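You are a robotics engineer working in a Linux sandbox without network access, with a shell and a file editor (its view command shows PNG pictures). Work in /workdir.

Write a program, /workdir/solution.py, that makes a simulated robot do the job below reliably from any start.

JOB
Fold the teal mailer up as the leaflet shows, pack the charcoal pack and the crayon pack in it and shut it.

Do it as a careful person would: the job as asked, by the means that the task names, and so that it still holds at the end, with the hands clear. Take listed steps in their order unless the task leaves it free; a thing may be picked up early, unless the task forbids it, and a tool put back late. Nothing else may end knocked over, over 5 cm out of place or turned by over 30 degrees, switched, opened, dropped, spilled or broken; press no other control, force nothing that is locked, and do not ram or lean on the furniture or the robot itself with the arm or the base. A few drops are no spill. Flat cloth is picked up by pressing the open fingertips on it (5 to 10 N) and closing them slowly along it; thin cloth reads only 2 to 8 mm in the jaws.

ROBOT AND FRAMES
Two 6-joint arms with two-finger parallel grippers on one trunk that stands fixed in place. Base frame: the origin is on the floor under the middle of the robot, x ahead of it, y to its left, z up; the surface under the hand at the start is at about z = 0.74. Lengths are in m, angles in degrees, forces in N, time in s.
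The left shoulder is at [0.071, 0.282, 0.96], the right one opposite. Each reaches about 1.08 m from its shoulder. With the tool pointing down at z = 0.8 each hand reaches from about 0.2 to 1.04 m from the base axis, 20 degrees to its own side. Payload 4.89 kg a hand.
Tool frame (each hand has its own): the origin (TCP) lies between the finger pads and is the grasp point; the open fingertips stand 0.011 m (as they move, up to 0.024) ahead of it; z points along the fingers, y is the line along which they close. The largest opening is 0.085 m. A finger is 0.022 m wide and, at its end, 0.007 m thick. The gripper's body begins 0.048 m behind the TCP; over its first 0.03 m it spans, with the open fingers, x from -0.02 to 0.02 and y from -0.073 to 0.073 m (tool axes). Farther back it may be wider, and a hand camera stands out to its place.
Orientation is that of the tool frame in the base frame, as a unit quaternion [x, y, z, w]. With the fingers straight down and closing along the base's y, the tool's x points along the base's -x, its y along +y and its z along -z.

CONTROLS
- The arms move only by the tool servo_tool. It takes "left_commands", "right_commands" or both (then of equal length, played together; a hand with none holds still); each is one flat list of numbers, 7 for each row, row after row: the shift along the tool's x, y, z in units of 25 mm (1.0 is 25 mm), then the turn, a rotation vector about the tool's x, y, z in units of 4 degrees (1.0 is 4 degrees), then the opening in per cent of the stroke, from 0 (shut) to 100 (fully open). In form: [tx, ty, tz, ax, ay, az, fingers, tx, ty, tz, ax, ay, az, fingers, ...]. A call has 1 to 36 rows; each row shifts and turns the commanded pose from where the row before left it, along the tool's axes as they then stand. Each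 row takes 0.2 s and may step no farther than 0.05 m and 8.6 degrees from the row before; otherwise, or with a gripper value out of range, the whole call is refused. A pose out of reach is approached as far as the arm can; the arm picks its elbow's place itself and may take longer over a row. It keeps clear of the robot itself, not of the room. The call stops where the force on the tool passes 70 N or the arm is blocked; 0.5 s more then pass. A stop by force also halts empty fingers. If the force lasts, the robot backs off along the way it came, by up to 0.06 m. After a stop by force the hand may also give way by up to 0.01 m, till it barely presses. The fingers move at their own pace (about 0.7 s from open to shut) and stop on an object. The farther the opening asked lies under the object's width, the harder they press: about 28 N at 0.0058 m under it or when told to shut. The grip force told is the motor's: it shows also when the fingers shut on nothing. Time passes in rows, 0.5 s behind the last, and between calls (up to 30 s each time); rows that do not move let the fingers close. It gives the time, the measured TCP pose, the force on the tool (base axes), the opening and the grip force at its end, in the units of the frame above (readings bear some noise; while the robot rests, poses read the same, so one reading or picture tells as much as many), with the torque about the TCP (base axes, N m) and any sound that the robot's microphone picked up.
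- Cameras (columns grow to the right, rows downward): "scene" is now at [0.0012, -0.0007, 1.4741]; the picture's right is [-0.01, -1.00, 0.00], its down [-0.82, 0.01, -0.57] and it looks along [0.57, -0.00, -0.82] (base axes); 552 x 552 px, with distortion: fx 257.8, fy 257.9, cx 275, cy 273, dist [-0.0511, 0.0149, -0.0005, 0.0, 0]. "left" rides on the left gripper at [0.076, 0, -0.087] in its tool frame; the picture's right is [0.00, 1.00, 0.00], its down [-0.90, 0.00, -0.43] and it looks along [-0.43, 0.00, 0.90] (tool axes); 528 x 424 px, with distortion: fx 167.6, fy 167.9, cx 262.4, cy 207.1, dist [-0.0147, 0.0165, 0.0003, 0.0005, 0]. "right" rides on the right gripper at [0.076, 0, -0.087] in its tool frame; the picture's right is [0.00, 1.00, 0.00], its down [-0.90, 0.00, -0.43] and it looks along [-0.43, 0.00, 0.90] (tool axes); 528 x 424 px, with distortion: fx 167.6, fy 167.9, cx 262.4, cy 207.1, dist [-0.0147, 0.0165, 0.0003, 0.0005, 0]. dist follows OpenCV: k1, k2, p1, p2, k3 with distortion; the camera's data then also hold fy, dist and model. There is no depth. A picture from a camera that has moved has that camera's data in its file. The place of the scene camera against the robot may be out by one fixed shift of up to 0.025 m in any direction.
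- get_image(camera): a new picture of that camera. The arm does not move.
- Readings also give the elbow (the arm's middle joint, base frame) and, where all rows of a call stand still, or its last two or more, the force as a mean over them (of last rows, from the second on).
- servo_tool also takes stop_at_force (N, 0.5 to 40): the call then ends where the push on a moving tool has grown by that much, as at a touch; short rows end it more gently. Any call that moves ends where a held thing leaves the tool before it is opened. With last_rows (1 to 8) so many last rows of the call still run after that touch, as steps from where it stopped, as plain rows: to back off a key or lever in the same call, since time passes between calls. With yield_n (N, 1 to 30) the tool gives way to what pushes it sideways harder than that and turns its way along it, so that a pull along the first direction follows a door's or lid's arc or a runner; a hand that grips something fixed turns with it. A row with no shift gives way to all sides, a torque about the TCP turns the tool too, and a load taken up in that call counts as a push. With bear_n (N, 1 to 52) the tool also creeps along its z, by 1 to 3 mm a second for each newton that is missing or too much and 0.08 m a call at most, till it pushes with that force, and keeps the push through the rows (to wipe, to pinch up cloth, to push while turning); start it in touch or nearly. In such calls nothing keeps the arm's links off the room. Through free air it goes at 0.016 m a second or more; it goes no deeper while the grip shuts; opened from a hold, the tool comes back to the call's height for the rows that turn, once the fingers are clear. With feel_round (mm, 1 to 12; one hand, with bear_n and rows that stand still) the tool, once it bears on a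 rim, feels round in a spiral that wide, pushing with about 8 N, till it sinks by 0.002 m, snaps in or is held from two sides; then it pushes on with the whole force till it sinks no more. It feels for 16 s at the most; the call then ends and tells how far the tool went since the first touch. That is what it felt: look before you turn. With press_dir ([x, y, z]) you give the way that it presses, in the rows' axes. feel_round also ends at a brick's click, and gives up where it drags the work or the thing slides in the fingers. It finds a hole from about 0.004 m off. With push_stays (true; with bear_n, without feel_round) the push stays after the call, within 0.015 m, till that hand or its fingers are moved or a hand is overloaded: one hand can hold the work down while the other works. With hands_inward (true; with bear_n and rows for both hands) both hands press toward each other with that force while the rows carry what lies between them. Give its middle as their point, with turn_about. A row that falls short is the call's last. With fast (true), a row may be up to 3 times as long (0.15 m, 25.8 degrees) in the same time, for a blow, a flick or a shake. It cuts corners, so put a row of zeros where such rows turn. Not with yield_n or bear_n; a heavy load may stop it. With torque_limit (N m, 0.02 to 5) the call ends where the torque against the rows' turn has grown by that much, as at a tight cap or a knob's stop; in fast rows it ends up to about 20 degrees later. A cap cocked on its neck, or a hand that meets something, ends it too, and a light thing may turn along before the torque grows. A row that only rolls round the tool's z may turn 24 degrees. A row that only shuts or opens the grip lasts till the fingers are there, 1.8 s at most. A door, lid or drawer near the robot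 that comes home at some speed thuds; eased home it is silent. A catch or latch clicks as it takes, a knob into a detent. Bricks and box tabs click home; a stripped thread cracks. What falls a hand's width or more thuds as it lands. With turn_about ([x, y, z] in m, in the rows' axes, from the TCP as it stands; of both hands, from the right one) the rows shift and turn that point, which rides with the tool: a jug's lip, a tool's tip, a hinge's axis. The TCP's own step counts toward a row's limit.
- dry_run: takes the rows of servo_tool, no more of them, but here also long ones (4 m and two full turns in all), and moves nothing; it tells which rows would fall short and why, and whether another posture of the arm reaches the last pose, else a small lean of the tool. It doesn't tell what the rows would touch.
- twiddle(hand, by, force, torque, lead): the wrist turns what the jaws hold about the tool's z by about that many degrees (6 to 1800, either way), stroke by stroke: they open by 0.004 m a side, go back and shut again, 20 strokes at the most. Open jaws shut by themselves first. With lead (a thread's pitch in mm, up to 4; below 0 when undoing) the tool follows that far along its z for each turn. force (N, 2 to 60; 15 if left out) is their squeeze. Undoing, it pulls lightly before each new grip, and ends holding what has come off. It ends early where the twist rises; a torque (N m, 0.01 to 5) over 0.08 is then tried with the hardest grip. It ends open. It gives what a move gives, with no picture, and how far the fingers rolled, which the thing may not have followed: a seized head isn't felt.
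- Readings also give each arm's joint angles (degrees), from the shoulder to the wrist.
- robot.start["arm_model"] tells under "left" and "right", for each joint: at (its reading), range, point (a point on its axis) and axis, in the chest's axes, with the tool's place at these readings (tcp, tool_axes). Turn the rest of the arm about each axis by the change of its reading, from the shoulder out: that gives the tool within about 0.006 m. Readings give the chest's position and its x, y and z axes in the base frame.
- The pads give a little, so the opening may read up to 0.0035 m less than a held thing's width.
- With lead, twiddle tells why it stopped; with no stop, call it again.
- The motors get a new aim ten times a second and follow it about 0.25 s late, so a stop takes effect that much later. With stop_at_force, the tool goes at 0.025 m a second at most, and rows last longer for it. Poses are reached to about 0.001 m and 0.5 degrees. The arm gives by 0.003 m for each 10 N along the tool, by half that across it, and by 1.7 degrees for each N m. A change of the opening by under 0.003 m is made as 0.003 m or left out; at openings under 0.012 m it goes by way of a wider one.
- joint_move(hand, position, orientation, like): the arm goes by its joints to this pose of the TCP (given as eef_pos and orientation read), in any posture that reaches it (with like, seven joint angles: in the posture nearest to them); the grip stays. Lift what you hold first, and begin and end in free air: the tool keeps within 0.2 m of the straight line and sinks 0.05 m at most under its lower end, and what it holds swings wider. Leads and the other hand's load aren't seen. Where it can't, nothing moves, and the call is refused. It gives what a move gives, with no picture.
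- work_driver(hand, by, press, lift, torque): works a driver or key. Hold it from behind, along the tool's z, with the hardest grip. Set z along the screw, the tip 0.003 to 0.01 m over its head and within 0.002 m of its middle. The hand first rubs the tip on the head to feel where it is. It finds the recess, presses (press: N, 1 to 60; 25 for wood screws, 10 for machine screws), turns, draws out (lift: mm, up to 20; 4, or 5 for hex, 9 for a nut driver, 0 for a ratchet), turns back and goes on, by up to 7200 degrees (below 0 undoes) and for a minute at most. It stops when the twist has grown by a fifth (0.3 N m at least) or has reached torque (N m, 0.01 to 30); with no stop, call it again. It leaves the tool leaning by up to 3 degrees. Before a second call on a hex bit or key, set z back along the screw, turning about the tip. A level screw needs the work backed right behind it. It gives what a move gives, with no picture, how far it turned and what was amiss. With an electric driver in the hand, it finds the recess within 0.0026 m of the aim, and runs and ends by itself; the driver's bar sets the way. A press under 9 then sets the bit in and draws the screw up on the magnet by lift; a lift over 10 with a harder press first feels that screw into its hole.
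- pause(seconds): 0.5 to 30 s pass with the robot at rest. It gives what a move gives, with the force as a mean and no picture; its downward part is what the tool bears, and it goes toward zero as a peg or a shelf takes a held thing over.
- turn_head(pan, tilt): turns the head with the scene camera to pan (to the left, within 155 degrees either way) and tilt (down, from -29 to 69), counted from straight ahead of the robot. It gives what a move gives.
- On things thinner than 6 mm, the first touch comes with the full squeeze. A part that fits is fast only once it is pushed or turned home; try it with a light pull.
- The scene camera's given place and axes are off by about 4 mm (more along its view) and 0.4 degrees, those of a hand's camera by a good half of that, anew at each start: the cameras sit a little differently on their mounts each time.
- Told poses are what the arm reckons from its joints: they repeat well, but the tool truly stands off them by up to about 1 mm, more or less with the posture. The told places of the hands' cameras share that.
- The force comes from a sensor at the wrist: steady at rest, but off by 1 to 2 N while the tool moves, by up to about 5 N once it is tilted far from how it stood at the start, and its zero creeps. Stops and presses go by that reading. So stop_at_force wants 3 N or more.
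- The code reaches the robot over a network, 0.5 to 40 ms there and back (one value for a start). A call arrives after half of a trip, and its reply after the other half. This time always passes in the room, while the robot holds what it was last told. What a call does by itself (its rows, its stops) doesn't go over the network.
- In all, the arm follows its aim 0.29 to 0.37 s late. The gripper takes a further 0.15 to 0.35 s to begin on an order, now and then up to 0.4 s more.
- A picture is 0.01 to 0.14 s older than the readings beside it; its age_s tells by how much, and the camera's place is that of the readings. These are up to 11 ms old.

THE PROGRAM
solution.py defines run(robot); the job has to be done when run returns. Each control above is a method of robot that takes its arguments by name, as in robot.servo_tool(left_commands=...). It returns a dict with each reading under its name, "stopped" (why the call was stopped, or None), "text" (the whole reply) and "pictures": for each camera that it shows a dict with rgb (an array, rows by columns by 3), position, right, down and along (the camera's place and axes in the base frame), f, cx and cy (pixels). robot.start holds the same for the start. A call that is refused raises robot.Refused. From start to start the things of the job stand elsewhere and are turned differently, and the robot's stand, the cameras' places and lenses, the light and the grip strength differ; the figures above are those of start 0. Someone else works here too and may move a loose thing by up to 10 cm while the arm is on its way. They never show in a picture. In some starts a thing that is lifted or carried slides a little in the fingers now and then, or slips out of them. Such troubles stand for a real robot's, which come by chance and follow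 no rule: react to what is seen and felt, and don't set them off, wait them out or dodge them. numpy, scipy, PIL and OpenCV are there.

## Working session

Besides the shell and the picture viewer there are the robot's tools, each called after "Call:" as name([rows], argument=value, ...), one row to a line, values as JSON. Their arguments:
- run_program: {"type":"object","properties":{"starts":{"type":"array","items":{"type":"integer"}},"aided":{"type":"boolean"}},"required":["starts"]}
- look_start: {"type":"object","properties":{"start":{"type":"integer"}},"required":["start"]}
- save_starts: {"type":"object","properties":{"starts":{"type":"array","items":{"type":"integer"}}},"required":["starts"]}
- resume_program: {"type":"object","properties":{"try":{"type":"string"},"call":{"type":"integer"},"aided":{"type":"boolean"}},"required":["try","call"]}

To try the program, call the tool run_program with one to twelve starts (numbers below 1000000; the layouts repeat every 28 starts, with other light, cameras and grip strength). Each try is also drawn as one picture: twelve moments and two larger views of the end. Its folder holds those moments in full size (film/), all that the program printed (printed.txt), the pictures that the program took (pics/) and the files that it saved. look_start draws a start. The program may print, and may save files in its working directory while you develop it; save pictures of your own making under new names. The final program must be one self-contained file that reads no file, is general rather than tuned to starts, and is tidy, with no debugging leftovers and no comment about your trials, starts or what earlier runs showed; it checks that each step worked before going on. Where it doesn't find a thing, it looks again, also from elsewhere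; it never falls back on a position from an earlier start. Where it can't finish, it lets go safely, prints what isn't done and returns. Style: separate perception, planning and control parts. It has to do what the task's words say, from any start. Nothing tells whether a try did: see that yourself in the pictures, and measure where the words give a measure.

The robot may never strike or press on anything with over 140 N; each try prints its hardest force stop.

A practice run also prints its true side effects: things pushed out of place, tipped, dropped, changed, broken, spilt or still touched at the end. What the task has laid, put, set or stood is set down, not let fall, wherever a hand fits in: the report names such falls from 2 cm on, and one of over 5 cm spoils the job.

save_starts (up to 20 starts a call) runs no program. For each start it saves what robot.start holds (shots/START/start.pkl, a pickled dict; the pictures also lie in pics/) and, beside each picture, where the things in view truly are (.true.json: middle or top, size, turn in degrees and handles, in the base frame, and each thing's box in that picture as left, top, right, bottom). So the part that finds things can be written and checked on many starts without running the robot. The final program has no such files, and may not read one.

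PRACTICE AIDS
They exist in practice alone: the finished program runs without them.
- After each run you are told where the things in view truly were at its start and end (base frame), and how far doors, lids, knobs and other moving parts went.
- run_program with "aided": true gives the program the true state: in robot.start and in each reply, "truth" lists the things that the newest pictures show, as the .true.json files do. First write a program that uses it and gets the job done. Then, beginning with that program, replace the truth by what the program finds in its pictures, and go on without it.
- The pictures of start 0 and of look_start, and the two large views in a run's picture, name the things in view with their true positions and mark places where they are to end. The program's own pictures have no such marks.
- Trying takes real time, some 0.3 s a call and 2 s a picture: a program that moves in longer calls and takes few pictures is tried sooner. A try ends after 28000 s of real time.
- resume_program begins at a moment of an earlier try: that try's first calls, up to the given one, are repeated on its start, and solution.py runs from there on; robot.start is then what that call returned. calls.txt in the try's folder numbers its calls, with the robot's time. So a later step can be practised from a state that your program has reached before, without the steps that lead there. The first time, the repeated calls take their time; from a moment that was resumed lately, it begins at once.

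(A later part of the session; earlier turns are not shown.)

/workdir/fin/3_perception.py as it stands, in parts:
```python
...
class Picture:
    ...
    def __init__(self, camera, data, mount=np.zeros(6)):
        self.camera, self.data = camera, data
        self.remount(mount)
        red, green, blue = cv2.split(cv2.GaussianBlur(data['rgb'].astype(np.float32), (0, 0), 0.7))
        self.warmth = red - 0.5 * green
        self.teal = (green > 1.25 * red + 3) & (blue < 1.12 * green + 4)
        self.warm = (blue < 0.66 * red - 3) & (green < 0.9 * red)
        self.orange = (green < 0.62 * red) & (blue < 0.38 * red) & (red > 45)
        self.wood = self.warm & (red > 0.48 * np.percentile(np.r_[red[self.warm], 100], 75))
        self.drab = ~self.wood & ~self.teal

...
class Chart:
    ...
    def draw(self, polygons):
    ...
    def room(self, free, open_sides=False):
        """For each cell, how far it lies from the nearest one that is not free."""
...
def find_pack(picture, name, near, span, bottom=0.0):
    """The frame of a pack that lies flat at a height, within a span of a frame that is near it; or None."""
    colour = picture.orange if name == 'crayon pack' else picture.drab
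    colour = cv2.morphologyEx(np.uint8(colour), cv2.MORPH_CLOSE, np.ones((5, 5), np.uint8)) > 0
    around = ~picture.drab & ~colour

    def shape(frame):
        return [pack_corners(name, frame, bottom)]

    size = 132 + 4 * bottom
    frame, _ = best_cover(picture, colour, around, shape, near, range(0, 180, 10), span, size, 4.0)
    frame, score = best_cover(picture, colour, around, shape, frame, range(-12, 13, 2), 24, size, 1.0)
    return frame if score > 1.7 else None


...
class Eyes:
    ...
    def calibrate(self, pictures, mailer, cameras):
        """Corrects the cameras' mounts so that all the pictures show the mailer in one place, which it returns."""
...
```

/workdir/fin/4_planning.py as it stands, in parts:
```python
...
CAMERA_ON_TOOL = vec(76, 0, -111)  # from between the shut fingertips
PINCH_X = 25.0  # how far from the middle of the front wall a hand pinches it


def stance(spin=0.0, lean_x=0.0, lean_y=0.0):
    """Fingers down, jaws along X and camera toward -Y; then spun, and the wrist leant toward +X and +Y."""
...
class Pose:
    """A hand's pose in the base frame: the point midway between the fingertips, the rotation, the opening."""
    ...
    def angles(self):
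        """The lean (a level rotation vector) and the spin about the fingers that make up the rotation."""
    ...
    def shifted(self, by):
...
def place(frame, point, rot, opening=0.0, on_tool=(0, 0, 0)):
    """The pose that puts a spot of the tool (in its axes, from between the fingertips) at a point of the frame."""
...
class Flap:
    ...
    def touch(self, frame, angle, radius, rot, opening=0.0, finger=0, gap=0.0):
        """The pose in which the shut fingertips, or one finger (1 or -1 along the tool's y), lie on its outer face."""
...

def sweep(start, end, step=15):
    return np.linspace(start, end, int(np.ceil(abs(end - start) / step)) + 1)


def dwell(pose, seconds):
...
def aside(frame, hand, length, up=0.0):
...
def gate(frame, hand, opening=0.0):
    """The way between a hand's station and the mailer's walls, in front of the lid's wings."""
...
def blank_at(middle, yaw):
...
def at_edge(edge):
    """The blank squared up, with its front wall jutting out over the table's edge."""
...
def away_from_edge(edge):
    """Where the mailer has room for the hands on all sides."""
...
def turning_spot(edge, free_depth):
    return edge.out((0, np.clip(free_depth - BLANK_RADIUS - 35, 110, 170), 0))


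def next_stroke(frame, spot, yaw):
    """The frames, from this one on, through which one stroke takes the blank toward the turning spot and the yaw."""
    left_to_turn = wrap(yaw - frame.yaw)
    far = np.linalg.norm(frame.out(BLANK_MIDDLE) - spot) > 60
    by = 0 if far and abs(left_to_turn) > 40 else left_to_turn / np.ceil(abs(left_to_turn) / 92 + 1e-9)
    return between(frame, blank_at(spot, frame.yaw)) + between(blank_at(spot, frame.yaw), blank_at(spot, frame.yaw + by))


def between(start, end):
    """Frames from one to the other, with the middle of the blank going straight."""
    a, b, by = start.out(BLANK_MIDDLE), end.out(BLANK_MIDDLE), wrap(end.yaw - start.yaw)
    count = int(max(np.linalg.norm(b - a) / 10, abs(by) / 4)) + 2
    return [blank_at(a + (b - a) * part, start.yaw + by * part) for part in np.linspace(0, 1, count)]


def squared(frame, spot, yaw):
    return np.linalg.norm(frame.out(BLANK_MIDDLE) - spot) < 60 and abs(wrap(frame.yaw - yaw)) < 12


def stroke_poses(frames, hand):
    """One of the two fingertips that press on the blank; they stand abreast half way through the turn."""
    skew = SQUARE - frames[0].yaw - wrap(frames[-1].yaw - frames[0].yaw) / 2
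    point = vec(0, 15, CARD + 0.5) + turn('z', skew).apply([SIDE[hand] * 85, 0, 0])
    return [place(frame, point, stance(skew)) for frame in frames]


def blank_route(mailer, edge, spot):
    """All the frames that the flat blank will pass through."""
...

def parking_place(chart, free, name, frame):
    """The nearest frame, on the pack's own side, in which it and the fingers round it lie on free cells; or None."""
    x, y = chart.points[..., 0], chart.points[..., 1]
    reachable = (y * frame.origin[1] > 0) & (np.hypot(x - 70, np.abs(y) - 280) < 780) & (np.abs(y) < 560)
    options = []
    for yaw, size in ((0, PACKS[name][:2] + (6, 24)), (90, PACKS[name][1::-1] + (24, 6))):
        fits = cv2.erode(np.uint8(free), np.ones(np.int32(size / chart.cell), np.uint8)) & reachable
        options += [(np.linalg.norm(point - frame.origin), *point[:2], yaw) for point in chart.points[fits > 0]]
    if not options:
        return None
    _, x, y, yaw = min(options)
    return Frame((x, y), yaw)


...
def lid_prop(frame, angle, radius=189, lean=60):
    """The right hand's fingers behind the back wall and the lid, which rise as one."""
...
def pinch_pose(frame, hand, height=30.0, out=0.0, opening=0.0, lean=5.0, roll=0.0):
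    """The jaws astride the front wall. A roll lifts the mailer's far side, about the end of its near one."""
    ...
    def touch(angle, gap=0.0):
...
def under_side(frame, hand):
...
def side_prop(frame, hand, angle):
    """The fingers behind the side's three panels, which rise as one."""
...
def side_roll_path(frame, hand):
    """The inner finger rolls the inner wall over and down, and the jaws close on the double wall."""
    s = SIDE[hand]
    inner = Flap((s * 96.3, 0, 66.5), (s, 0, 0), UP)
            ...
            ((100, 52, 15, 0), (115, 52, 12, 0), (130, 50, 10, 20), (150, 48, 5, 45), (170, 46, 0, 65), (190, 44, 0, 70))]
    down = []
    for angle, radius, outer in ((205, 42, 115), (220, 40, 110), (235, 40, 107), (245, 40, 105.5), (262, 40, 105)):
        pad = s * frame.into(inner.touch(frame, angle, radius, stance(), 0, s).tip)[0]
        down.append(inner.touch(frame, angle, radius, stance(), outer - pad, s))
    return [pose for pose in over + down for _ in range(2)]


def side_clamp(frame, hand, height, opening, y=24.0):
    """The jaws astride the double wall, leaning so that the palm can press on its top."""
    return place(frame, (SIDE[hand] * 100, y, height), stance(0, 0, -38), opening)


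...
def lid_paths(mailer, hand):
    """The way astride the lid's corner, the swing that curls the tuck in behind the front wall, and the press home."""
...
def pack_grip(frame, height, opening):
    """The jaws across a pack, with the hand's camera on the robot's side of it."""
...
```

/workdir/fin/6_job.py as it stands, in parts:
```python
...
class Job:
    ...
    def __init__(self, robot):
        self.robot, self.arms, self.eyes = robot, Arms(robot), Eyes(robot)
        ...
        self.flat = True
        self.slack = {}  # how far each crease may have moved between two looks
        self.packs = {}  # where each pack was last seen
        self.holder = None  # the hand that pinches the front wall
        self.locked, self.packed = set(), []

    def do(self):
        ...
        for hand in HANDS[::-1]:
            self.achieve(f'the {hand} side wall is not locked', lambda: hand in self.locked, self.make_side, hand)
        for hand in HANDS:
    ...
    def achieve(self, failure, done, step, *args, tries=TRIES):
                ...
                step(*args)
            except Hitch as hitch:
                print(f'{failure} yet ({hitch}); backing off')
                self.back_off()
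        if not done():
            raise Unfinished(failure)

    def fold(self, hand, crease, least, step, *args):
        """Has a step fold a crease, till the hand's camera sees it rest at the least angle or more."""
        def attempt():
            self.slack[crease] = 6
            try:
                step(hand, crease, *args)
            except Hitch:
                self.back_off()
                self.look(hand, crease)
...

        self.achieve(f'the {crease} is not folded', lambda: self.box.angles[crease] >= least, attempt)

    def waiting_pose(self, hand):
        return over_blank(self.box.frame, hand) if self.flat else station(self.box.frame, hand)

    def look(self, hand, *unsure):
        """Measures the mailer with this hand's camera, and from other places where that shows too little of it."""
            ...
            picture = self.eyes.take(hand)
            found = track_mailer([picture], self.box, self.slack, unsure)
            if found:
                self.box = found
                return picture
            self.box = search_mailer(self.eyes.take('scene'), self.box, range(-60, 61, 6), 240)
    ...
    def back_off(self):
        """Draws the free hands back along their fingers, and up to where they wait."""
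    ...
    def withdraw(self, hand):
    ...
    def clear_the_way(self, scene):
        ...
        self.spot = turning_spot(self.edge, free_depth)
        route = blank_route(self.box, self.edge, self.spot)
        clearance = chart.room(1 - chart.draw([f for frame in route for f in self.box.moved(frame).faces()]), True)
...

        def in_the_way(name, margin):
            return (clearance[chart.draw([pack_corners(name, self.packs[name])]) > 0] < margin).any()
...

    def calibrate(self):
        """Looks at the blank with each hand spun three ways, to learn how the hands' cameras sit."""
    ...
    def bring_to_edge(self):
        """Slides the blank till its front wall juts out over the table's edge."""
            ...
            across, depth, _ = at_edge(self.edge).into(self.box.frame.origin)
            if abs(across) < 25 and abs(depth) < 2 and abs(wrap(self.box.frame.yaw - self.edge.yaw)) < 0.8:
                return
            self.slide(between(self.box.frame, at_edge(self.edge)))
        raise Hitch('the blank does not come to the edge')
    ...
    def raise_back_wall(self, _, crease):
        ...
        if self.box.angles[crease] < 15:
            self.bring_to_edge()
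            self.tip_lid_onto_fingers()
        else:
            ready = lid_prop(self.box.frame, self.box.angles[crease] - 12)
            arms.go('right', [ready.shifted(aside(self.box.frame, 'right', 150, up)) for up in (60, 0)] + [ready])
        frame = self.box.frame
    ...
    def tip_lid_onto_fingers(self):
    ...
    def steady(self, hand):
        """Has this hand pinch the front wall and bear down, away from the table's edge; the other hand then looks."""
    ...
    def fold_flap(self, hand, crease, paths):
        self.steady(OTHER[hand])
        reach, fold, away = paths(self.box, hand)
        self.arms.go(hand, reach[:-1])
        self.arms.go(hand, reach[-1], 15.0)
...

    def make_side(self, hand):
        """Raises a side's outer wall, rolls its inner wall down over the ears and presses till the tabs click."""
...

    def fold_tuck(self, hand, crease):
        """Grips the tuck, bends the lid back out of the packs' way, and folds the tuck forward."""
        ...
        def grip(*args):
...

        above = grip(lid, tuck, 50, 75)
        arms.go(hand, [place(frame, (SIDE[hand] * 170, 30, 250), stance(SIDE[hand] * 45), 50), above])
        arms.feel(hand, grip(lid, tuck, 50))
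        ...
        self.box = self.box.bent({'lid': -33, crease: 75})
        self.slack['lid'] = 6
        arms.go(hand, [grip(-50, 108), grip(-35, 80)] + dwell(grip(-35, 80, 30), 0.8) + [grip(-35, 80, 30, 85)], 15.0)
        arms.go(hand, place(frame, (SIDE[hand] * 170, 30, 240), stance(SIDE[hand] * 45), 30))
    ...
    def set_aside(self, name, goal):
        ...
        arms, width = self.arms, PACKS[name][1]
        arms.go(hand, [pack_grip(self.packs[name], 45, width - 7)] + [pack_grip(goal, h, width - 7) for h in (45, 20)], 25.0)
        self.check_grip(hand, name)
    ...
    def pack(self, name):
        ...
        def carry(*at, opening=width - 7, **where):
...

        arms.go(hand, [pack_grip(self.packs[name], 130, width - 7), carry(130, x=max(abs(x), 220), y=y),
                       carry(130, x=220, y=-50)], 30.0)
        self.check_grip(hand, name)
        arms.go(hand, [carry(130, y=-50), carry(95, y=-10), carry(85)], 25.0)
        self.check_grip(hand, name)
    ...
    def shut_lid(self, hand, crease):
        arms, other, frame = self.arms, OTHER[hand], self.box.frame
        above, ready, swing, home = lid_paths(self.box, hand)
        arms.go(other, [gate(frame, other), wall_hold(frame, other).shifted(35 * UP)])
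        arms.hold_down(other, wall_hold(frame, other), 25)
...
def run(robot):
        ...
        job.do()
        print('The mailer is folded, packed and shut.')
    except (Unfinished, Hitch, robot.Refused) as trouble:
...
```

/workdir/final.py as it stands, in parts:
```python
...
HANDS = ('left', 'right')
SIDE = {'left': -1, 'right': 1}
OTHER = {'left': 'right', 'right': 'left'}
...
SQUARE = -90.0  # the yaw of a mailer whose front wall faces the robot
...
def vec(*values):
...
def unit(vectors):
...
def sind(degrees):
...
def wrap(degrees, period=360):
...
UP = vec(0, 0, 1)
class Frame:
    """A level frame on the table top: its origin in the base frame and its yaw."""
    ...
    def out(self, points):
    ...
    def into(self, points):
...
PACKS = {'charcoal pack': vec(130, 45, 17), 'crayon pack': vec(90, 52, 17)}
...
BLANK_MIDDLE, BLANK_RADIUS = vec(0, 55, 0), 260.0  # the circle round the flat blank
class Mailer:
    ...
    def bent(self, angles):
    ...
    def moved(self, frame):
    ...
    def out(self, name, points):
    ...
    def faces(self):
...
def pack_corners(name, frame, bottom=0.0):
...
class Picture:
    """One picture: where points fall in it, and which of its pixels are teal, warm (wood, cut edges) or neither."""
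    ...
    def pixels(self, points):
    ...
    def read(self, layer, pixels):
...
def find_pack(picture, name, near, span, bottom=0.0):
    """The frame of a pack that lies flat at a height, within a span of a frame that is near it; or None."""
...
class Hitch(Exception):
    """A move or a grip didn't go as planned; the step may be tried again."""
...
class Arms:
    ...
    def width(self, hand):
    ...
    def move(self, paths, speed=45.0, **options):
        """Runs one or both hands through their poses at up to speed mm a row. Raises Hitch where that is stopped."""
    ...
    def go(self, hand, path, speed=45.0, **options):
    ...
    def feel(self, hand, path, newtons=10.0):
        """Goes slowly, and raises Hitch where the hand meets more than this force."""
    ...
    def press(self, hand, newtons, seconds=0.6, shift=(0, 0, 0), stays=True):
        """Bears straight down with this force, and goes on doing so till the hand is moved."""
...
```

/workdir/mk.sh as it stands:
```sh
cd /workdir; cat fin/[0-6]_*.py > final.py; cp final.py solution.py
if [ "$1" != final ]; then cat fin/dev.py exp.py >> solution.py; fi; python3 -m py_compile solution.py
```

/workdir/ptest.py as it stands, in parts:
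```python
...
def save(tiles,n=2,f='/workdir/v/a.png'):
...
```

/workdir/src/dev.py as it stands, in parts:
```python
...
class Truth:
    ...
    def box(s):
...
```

View /workdir/v/a.png

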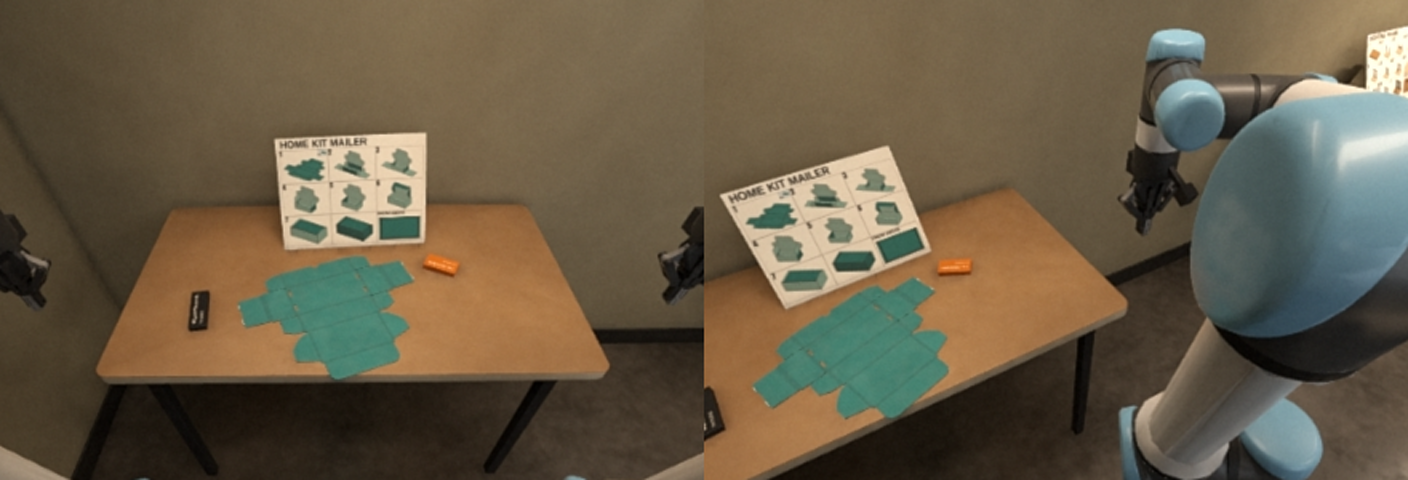

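```bash
cd /workdir && cat > t4.py <<'E'
exec(open('ptest.py').read())
import re
_b=best_cover
def best_cover(*a):
    r=_b(*a); print('   ',r[0].origin[:2],r[0].yaw,round(r[1],2)); return r
S=pickle.load(open('runs/048_start9/shots.pkl','rb')); sc=[s for s in S if s['cam']=='scene']; tiles=[]
for s in (sc[0],sc[2],sc[3]):
    p=Picture('scene',s['pic'],sc[-1]['mount']); print(s['n']); find_pack(p,'charcoal pack',Frame((750,0),0),640); find_pack(p,'charcoal pack',Frame((746,390),0),30)
    u,v=p.pixels(vec(746,390,748)).astype(int); c=np.dstack([p.wood,p.teal,p.drab]).astype(np.uint8)*255
    tiles+=[cv2.resize(x[v-35:v+35,u-35:u+35],None,fx=4,fy=4,interpolation=cv2.INTER_NEAREST) for x in (p.data['rgb'],c)]
save(tiles,6)
E
python3 t4.py
```

```text
2
    [746. 392.] 10.0 1.65
    [744. 388.] 14.0 1.68
    [740. 384.] 10.0 1.63
    [743. 388.] 14.0 1.68
7
    [742. 392.] 10.0 1.66
    [744. 388.] 14.0 1.68
    [740. 384.] 10.0 1.63
    [744. 388.] 14.0 1.68
9
    [738. 388.] 0.0 1.62
    [739. 388.] 12.0 1.66
    [732. 388.] 10.0 1.6
    [740. 388.] 12.0 1.66
```

View /workdir/v/a.png

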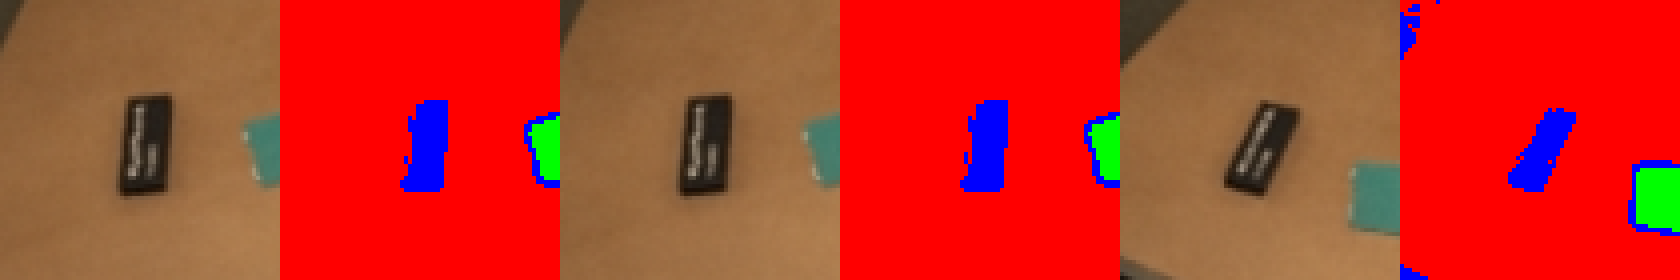

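```bash
cd /workdir && cat > t5.py <<'E'
exec(open('ptest.py').read())
import json
_b=best_cover; last=[0]
def best_cover(*a):
    r=_b(*a); last[0]=r; return r
data=[]
for n in range(0,32):
    s=pickle.load(open(f'shots/{n}/start.pkl','rb'))
    for cam in ('scene','left','right'):
        TR=json.load(open(glob.glob(f'shots/{n}/pics/*{cam}.true.json')[0])); TR=TR if isinstance(TR,list) else [v for v in TR.values() if isinstance(v,list)][0]
        if cam=='scene': T={t['name']:t for t in TR}
        data+=[(f'{n}{cam[0]}',cam,s['pictures'][cam],np.zeros(6),T,{t['name'] for t in TR})]
for r in ('048_start0','048_start9','048_start21'):
    for s in pickle.load(open(f'runs/{r}/shots.pkl','rb')):
        if 'find' in s: data+=[(r[9:]+'#%d'%s['n'],s['cam'],s['pic'],s['mount'],s['packs'],{f[0] for f in s['find']})]
def variant(p,k):
    red,green,blue=cv2.split(cv2.GaussianBlur(p.data['rgb'].astype(np.float32),(0,0),0.7))
    if k: p.wood=p.warm&(red-blue>k[0]*np.percentile(np.r_[(red-blue)[p.warm],60],k[1])); p.drab=~p.wood&~p.teal
for k in eval(sys.argv[1]):
    good=[];false=[];E=[]
    for tag,cam,pic,mount,T,seen in data:
        name='charcoal pack'
        if name not in T or (cam!='scene' and name not in seen): continue
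        p=Picture(cam,pic,mount); variant(p,k); t=Frame(np.array(T[name]['centre'])*1000,T[name]['yaw'])
        find_pack(p,name,Frame((750,0),0),640); f,sc=last[0]; e=t.into(f.origin)[:2]
        if np.hypot(*e)<35: good.append((round(sc,2),tag)); E.append((cam!='scene',*np.abs(e),abs(wrap(f.yaw-t.yaw,180))))
        else: false.append((round(sc,2),tag))
    E=np.array(E); print(k,len(good),'good',sorted(good)[:7],'med',np.median([g[0] for g in good]),'\n false',sorted(false)[::-1][:5],'hand err',E[E[:,0]>0,1:].mean(0),E[E[:,0]>0,1:].max(0))
E
time python3 t5.py "[None,(.5,85),(.6,85),(.5,95)]"
```

```text
None 83 good [(1.54, '0r'), (1.58, '20s'), (1.59, '1s'), (1.64, '1l'), (1.65, '21r'), (1.65, '9s'), (1.66, '9#9')] med 1.86 
 false [(1.62, '9#2'), (1.59, '6s'), (1.56, '5r'), (1.55, '20r'), (1.54, '6r')] hand err [2.8 2.4 1. ] [14.3  7.2  5. ]
(0.5, 85) 83 good [(1.55, '1s'), (1.56, '0r'), (1.61, '20s'), (1.64, '1l'), (1.66, '21r'), (1.71, '16l'), (1.71, '9s')] med 1.89 
 false [(1.75, '9#2'), (1.57, '6s'), (1.56, '5r'), (1.54, '16r'), (1.54, '10l')] hand err [2.6 2.4 0.9] [14.3  6.5  5. ]
(0.6, 85) 83 good [(1.5, '1s'), (1.57, '0r'), (1.61, '21r'), (1.63, '1l'), (1.64, '20s'), (1.68, '21#15'), (1.7, '12l')] med 1.9 
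 false [(1.83, '9#2'), (1.57, '6s'), (1.56, '5r'), (1.55, '16r'), (1.54, '6r')] hand err [2.6 2.8 0.9] [13.4  7.2  9. ]
(0.5, 95) 84 good [(1.53, '1s'), (1.57, '0r'), (1.62, '20s'), (1.64, '1l'), (1.65, '21r'), (1.72, '16l'), (1.72, '6s')] med 1.89 
 false [(1.81, '9#2'), (1.56, '5r'), (1.54, '6r'), (1.54, '16r'), (1.54, '10l')] hand err [2.6 2.5 0.9] [14.3  6.5  5. ]
real	1m22.530s
user	1m13.272s
sys	0m8.217s
```

```bash
cd /workdir && python3 - <<'E'
import re
def edit(p,*pairs):
    s=open(p).read()
    for a,b in pairs:
        assert s.count(a)==1,(p,s.count(a),a[:60]); s=s.replace(a,b)
    open(p,'w').write(s)
def between(p,a,b):
    s=open(p).read(); i=s.index(a); return s[i:s.index(b,i)]
open('ed.py','w').write('''def edit(p,*pairs):
    p='/workdir/fin/'+p; s=open(p).read()
    for a,b in pairs:
        if isinstance(a,tuple): i=s.index(a[0]); assert s.count(a[0])==1,a; a=s[i:s.index(a[1],i)]
        assert s.count(a)==1,(p,s.count(a),a[:60]); s=s.replace(a,b)
    open(p,'w').write(s)
''')
exec(open('ed.py').read())
edit('3_perception.py',
("        self.wood = self.warm & (red > 0.48 * np.percentile(np.r_[red[self.warm], 100], 75))\n",
 "        self.wood = self.warm & (red - blue > 0.5 * np.percentile(np.r_[(red - blue)[self.warm & ~self.orange], 60], 95))\n"),
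("score > 1.7 ","score > 1.68 "))
edit('4_planning.py',
("PINCH_X = 25.0  # how far from the middle of the front wall a hand pinches it\n",
 "PINCH_X = 25.0  # how far from the middle of the front wall a hand pinches it\nNOTCH = vec(149.5, 55)  # where an ear's end meets a side wall's edge, in each quarter of the blank\n"),
("def sweep(start","""def leant_into_reach(hand, pose):
    \"\"\"The pose with its wrist leant toward the shoulder, where the arm would not reach it upright.\"\"\"
    toward = (vec(71, -SIDE[hand] * 282, 0) - pose.tip) * (1, 1, 0)
    lean = np.clip((np.linalg.norm(toward) - 860) / 260, 0, 0.5)
    return Pose(pose.tip, Rot.from_rotvec(np.cross(UP, unit(toward)) * lean) * pose.rot, pose.opening)


def sweep(start"""),
("edge.out((0, np.clip(free_depth - BLANK_RADIUS - 35, 110, 170), 0))","edge.out((0, np.clip(free_depth - BLANK_RADIUS - 35, 125, 170), 0))"),
(("def next_stroke(","def between("),'''def next_stroke(frame, spot, yaw):
    """One stroke that takes the blank to the spot and turns it toward the yaw, between two opposite notches.

    Returns the frames that it goes through and each hand's quarter. The hands stay within 70 degrees of abreast."""
    bearing = np.degrees(np.arctan2(frame.origin[1], frame.origin[0]))
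    options = []
    for quarter in ((1, 1), (1, -1), (-1, 1), (-1, -1)):
        skew = wrap(frame.yaw - SQUARE + np.degrees(np.arctan2(23 * quarter[1], 54 * quarter[0])))
        by = np.clip(wrap(yaw - frame.yaw), -70 - skew, 70 - skew)
        awkward = max(abs(skew), abs(skew - bearing))
        options.append((max(awkward, 76), abs(wrap(yaw - frame.yaw - by)), awkward, by, quarter))
    *_, by, quarter = min(options)
    there = blank_at(spot, frame.yaw)
    return between(frame, there) + between(there, blank_at(spot, frame.yaw + by)), {'right': vec(*quarter), 'left': -vec(*quarter)}


def edge_stroke(frame, edge):
    """The push from behind that brings the blank to the edge, or the stroke that lines it up for that."""
    goal = at_edge(edge)
    across, depth, _ = goal.into(frame.origin)
    if abs(across) < 25 and depth > NOTCH[0] * abs(sind(frame.yaw - goal.yaw)):
        return between(frame, goal), {hand: vec(SIDE[hand], 1) for hand in HANDS}
    return next_stroke(frame, goal.out(BLANK_MIDDLE + (0, 20, 0)), goal.yaw)


'''),
("abs(by) / 4)) + 2","abs(by) / 3.5)) + 2"),
("< 60 and abs(wrap(frame.yaw - yaw)) < 12","< 60 and abs(wrap(frame.yaw - yaw)) < 12"),
(("def stroke_poses(","def parking_place("),'''def notch_path(frames, hand, quarter):
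    """A fingertip that comes down on the table in a notch of the blank, goes with it through the frames and rises."""
    quarter_turns = round((SQUARE - frames[0].yaw - wrap(frames[-1].yaw - frames[0].yaw) / 2) / 90)
    half = vec(11, 7) if quarter_turns % 2 else vec(7, 11)

    def beside(frame, play, height=0.0):
        pose = leant_into_reach(hand, place(frame, (*quarter * (NOTCH + half + play), 0.6), stance(90 * quarter_turns)))
        return pose.shifted((height + np.abs(pose.rot.inv().apply(UP)[:2]) @ (11, 7)) * UP)

    down = [beside(frames[0], 10, height) for height in (110, 25, 12, 5, 0, 0)] + [beside(frames[0], 5)]
    up = [beside(frames[-1], 6, height) for height in (0, 0, 110)]
    return down + [beside(frame, (1.5, 0.5)) for frame in frames + frames[-1:] * 2] + up


def swept_by_the_work(mailer, edge, spot):
    """The outlines on the table that the flat blank, and the fingers that reach under it, will pass over."""
    frames = [mailer.frame]
    while not squared(frames[-1], spot, edge.yaw):
        frames += next_stroke(frames[-1], spot, edge.yaw)[0]
    frames += between(frames[-1], at_edge(edge)) + between(at_edge(edge), away_from_edge(edge))
    behind_lid = at_edge(edge).out([(40, 220, 0), (40, 300, 0), (190, 330, 0), (190, 220, 0)])
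    beside_walls = away_from_edge(edge).out([(x, y, 0) for x in (-275, 275) for y in (-35, 15)])
    return [face for frame in frames for face in mailer.moved(frame).faces()] + [behind_lid, beside_walls]


'''),
(("    down = []\n","def side_clamp("),'''    down = []
    for angle, radius, outer in ((205, 48, 115), (218, 55, 112), (230, 60, 110)):
        pad = s * frame.into(inner.touch(frame, angle, radius, stance(), 0, s).tip)[0]
        down.append(inner.touch(frame, angle, radius, stance(), outer - pad, s))
    for pad, outer, height in ((64, 108, 12), (76, 106, 12), (84, 105, 13), (92, 105, 14), (92, 105, 14)):
        down.append(place(frame, (s * (pad + outer) / 2, 0, height), stance(), outer - pad))
    return [pose for pose in over + down for _ in range(2)]


'''))
edit('6_job.py',
("        self.slack = {}  # how far each crease may have moved between two looks\n",
 "        self.slack = {}  # how far each crease may have moved between two looks\n        self.unsure = ()  # the creases that have been worked on since the last look\n"),
("        self.locked, self.packed = set(), []\n","        self.locked, self.packed = set(), []\n"),
(("            except Hitch as hitch:\n","        if not done():"),'''            except Hitch as hitch:
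                print(f'{failure} yet ({hitch}); backing off')
                self.back_off()
                self.look(OTHER[self.holder or 'left'])
'''),
(("        def attempt():","        self.achieve(f'the {crease} is not folded'"),'''        def attempt():
            self.work_on(crease)
            step(hand, crease, *args)
            self.look(hand)

'''),
("    def waiting_pose(self, hand):","""    def work_on(self, *creases):
        self.unsure = creases
        self.slack.update(dict.fromkeys(creases, 6))

    def waiting_pose(self, hand):"""),
("    def look(self, hand, *unsure):","    def look(self, hand):"),
("self.box, self.slack, unsure)\n            if found:\n                self.box = found\n","self.box, self.slack, self.unsure)\n            if found:\n                self.box, self.unsure = found, ()\n"),
(("        route = blank_route(","        room = "),"        clearance = chart.room(1 - chart.draw(swept_by_the_work(self.box, self.edge, self.spot)), open_sides=True)\n"),
(("        def in_the_way(name, margin):","    def calibrate(self):"),'''        def clear(name):
            return (clearance[chart.draw([pack_corners(name, self.packs[name])]) > 0] > 15).all()

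        for name in PACKS:
            others = chart.draw([pack_corners(*item) for item in self.packs.items() if item[0] != name])
            for margin in (55, 40, 25):
                free = room & (clearance > margin) & (chart.room(1 - others, open_sides=True) > 30)
                goal = parking_place(chart, free, name, self.packs[name])
                if goal:
                    self.achieve(f'the {name} is not out of the way', lambda: clear(name), self.set_aside, name, goal)
                    break

    def slide(self, frames, quarters):
        """Takes the blank through the frames with a fingertip in two of its notches."""
        self.arms.move({hand: notch_path(frames, hand, quarters[hand]) for hand in HANDS})
        self.box = self.box.moved(frames[-1])
        self.arms.move({hand: self.waiting_pose(hand) for hand in HANDS})

    def square_up(self):
        self.slide(*next_stroke(self.box.frame, self.spot, self.edge.yaw))
        self.look('right')

'''),
("abs(depth) < 2 and abs(wrap(self.box.frame.yaw - self.edge.yaw)) < 0.8:","abs(depth) < 3 and abs(wrap(self.box.frame.yaw - self.edge.yaw)) < 1.2:"),
("self.slide(between(self.box.frame, at_edge(self.edge)))","self.slide(*edge_stroke(self.box.frame, self.edge))"),
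("            self.bring_to_edge()\n            self.tip_lid_onto_fingers()","            self.bring_to_edge()\n            self.work_on(crease)\n            self.tip_lid_onto_fingers()"),
("            self.bring_to_edge()\n        frame = self.box.frame\n        beside","            self.bring_to_edge()\n        self.work_on(crease)\n        frame = self.box.frame\n        beside"),
("            self.work_on(crease)\n            step(hand","            step(hand"),
("        else:\n            ready = lid_prop(","        else:\n            self.work_on(crease)\n            ready = lid_prop("),
("        reach, fold, away = paths(self.box, hand)\n","        self.work_on(crease)\n        reach, fold, away = paths(self.box, hand)\n"),
("        above = grip(lid, tuck, 50, 75)\n","        self.work_on('lid', crease)\n        above = grip(lid, tuck, 50, 75)\n"),
("        self.slack['lid'] = 6\n",""),
("        above, ready, swing, home = lid_paths(self.box, hand)\n","        self.work_on(crease)\n        above, ready, swing, home = lid_paths(self.box, hand)\n"),
("lambda: hand in self.locked, self.make_side, hand)","lambda: hand in self.locked, self.make_side, hand, self.arms.clicks)"),
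(("    def make_side(","    def fold_tuck("),'''    def make_side(self, hand, clicks_before):
        """Raises a side's outer wall, rolls its inner wall down over the ears and presses till the tabs click."""
        arms, other = self.arms, OTHER[hand]
        panels = [f'{hand} {name}' for name in ('outer wall', 'wall top', 'inner wall')]
        self.steady(other)
        self.work_on(*panels)
        frame, under = self.box.frame, under_side(self.box.frame, hand)
        if self.box.angles[panels[0]] < 80:
            arms.move({other: [pinch_pose(frame, other, 31), pinch_pose(frame, other, 33, roll=6)],
                       hand: [under.shifted(aside(frame, hand, 50, 60)), under.shifted(aside(frame, hand, 45, 5))]}, 25.0)
            arms.go(hand, under, 15.0)
            arms.move({other: pinch_pose(frame, other), hand: side_prop(frame, hand, 12)}, 10.0)
            arms.press(other, 10)
            arms.go(hand, [side_prop(frame, hand, angle) for angle in (20, 30, 45, 60, 75, 90, 90)], 15.0)
            self.box = self.box.bent(dict.fromkeys(panels, 89.5))
            arms.go(hand, side_roll_path(frame, hand), 8.0)
            if arms.width(hand) > 17:
                raise Hitch('the inner wall does not come down')
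            arms.go(hand, side_clamp(frame, hand, 24, 16))
        else:
            arms.go(hand, [gate(frame, hand, 40), side_clamp(frame, hand, 95, 50, -10).shifted(aside(frame, hand, -10))])
            arms.feel(hand, side_clamp(frame, hand, 24, 50).shifted(aside(frame, hand, -10)))
        for _ in range(2):
            arms.go(hand, dwell(side_clamp(frame, hand, 22, 8), 0.8) + [side_clamp(frame, hand, 15, 8)])
            arms.press(hand, 50, 2.4)
            arms.go(hand, dwell(side_clamp(frame, hand, 19, 8), 0.4) + dwell(side_clamp(frame, hand, 20, 16), 0.6))
            if arms.clicks >= clicks_before + 2:
                break
        arms.go(hand, dwell(side_clamp(frame, hand, 20, 30), 0.6) + [side_clamp(frame, hand, 95, 30, -10)])
        self.withdraw(hand)
        square = panels + [f'{hand} front ear', f'{hand} back ear', 'front wall', 'back wall']
        self.box = self.box.bent(dict.fromkeys(square, 89.5))
        if arms.clicks > clicks_before:
            self.locked.add(hand)
            self.slack.update(dict.fromkeys(square, 0.7))
            self.unsure = ()
        self.look(hand)

'''),
("[pack_grip(self.packs[name], 45, width - 7)] + [pack_grip(goal, h, width - 7) for h in (45, 20)], 25.0)","pack_grip(goal, 20, width - 7), 25.0)"),
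("""[pack_grip(self.packs[name], 130, width - 7), carry(130, x=max(abs(x), 220), y=y),
                       carry(130, x=220, y=-50)], 30.0)""","""[pack_grip(self.packs[name], 30, width - 7), carry(30, x=max(abs(x), 240), y=y),
                       carry(30, x=240, y=-50), carry(95, x=215, y=-50)], 30.0)"""),
("[carry(130, y=-50), carry(95, y=-10), carry(85)], 25.0)","[carry(95, x=20, y=-50), carry(90, y=-10), carry(85)], 35.0)"),
)
E
: > exp.py; bash mk.sh; time python3 mock.py $(seq 0 27) 2>&1 | paste - - | cut -c1-260 | sed 's/The mailer is folded, packed and shut.//'
```

```text
start 0 	  calls 249 time 498 far: {}
start 1 	  calls 250 time 502 far: {'tip_lid_onto_fingers:2r': 847, 'tip_lid_onto_fingers:4r': 848, 'tip_lid_onto_fingers:5r': 841}
start 2 	  calls 250 time 507 far: {}
start 3 	  calls 239 time 482 far: {}
start 4 	  calls 239 time 485 far: {}
start 5 	  calls 250 time 496 far: {}
start 6 	  calls 239 time 483 far: {'tip_lid_onto_fingers:2r': 877, 'tip_lid_onto_fingers:4r': 878, 'tip_lid_onto_fingers:5r': 871, 'raise_back_wall:14r': 850}
start 7 	  calls 245 time 486 far: {}
start 8 	  calls 239 time 484 far: {'tip_lid_onto_fingers:2r': 882, 'tip_lid_onto_fingers:4r': 883, 'tip_lid_onto_fingers:5r': 876, 'raise_back_wall:14r': 855}
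start 9 	  calls 244 time 499 far: {'slide:2r': 845, 'tip_lid_onto_fingers:2r': 889, 'tip_lid_onto_fingers:4r': 890, 'tip_lid_onto_fingers:5r': 883, 'raise_back_wall:14r': 862, 'pick_up:7r': 866, 'pick_up:16r': 835}
start 10 	  calls 239 time 483 far: {'tip_lid_onto_fingers:2r': 886, 'tip_lid_onto_fingers:4r': 887, 'tip_lid_onto_fingers:5r': 880, 'raise_back_wall:14r': 859, 'pick_up:7r': 837}
start 11 	  calls 239 time 479 far: {'tip_lid_onto_fingers:2r': 895, 'tip_lid_onto_fingers:4r': 895, 'tip_lid_onto_fingers:5r': 888, 'raise_back_wall:14r': 868}
start 12 	  calls 239 time 486 far: {}
start 13 	  calls 250 time 498 far: {}
start 14 	  calls 249 time 496 far: {}
start 15 	  calls 255 time 518 far: {'tip_lid_onto_fingers:2r': 850, 'tip_lid_onto_fingers:4r': 851, 'tip_lid_onto_fingers:5r': 844}
start 16 	  calls 239 time 487 far: {'tip_lid_onto_fingers:2r': 887, 'tip_lid_onto_fingers:4r': 887, 'tip_lid_onto_fingers:5r': 880, 'raise_back_wall:14r': 860}
start 17 	  calls 250 time 506 far: {}
start 18 	  calls 250 time 498 far: {}
start 19 	  calls 250 time 505 far: {}
start 20 	  calls 250 time 500 far: {'tip_lid_onto_fingers:2r': 879, 'tip_lid_onto_fingers:4r': 880, 'tip_lid_onto_fingers:5r': 873, 'raise_back_wall:14r': 852}
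start 21 	  calls 266 time 531 far: {'pick_up:7l': 853, 'slide:2r': 852, 'tip_lid_onto_fingers:2r': 879, 'tip_lid_onto_fingers:4r': 880, 'tip_lid_onto_fingers:5r': 873, 'raise_back_wall:14r': 852}
start 22 	  calls 250 time 503 far: {}
start 23 	  calls 250 time 501 far: {'tip_lid_onto_fingers:2r': 902, 'tip_lid_onto_fingers:4r': 903, 'tip_lid_onto_fingers:5r': 896, 'raise_back_wall:14r': 875}
start 24 	  calls 249 time 505 far: {'tip_lid_onto_fingers:2r': 904, 'tip_lid_onto_fingers:4r': 905, 'tip_lid_onto_fingers:5r': 898, 'raise_back_wall:14r': 877}
start 25 	  calls 250 time 501 far: {}
start 26 	  calls 250 time 498 far: {}
start 27 	  calls 261 time 516 far: {'tip_lid_onto_fingers:2r': 896, 'tip_lid_onto_fingers:4r': 897, 'tip_lid_onto_fingers:5r': 890, 'raise_back_wall:14r': 869}
real	1m15.836s
user	1m24.255s
sys	0m1.646s
```

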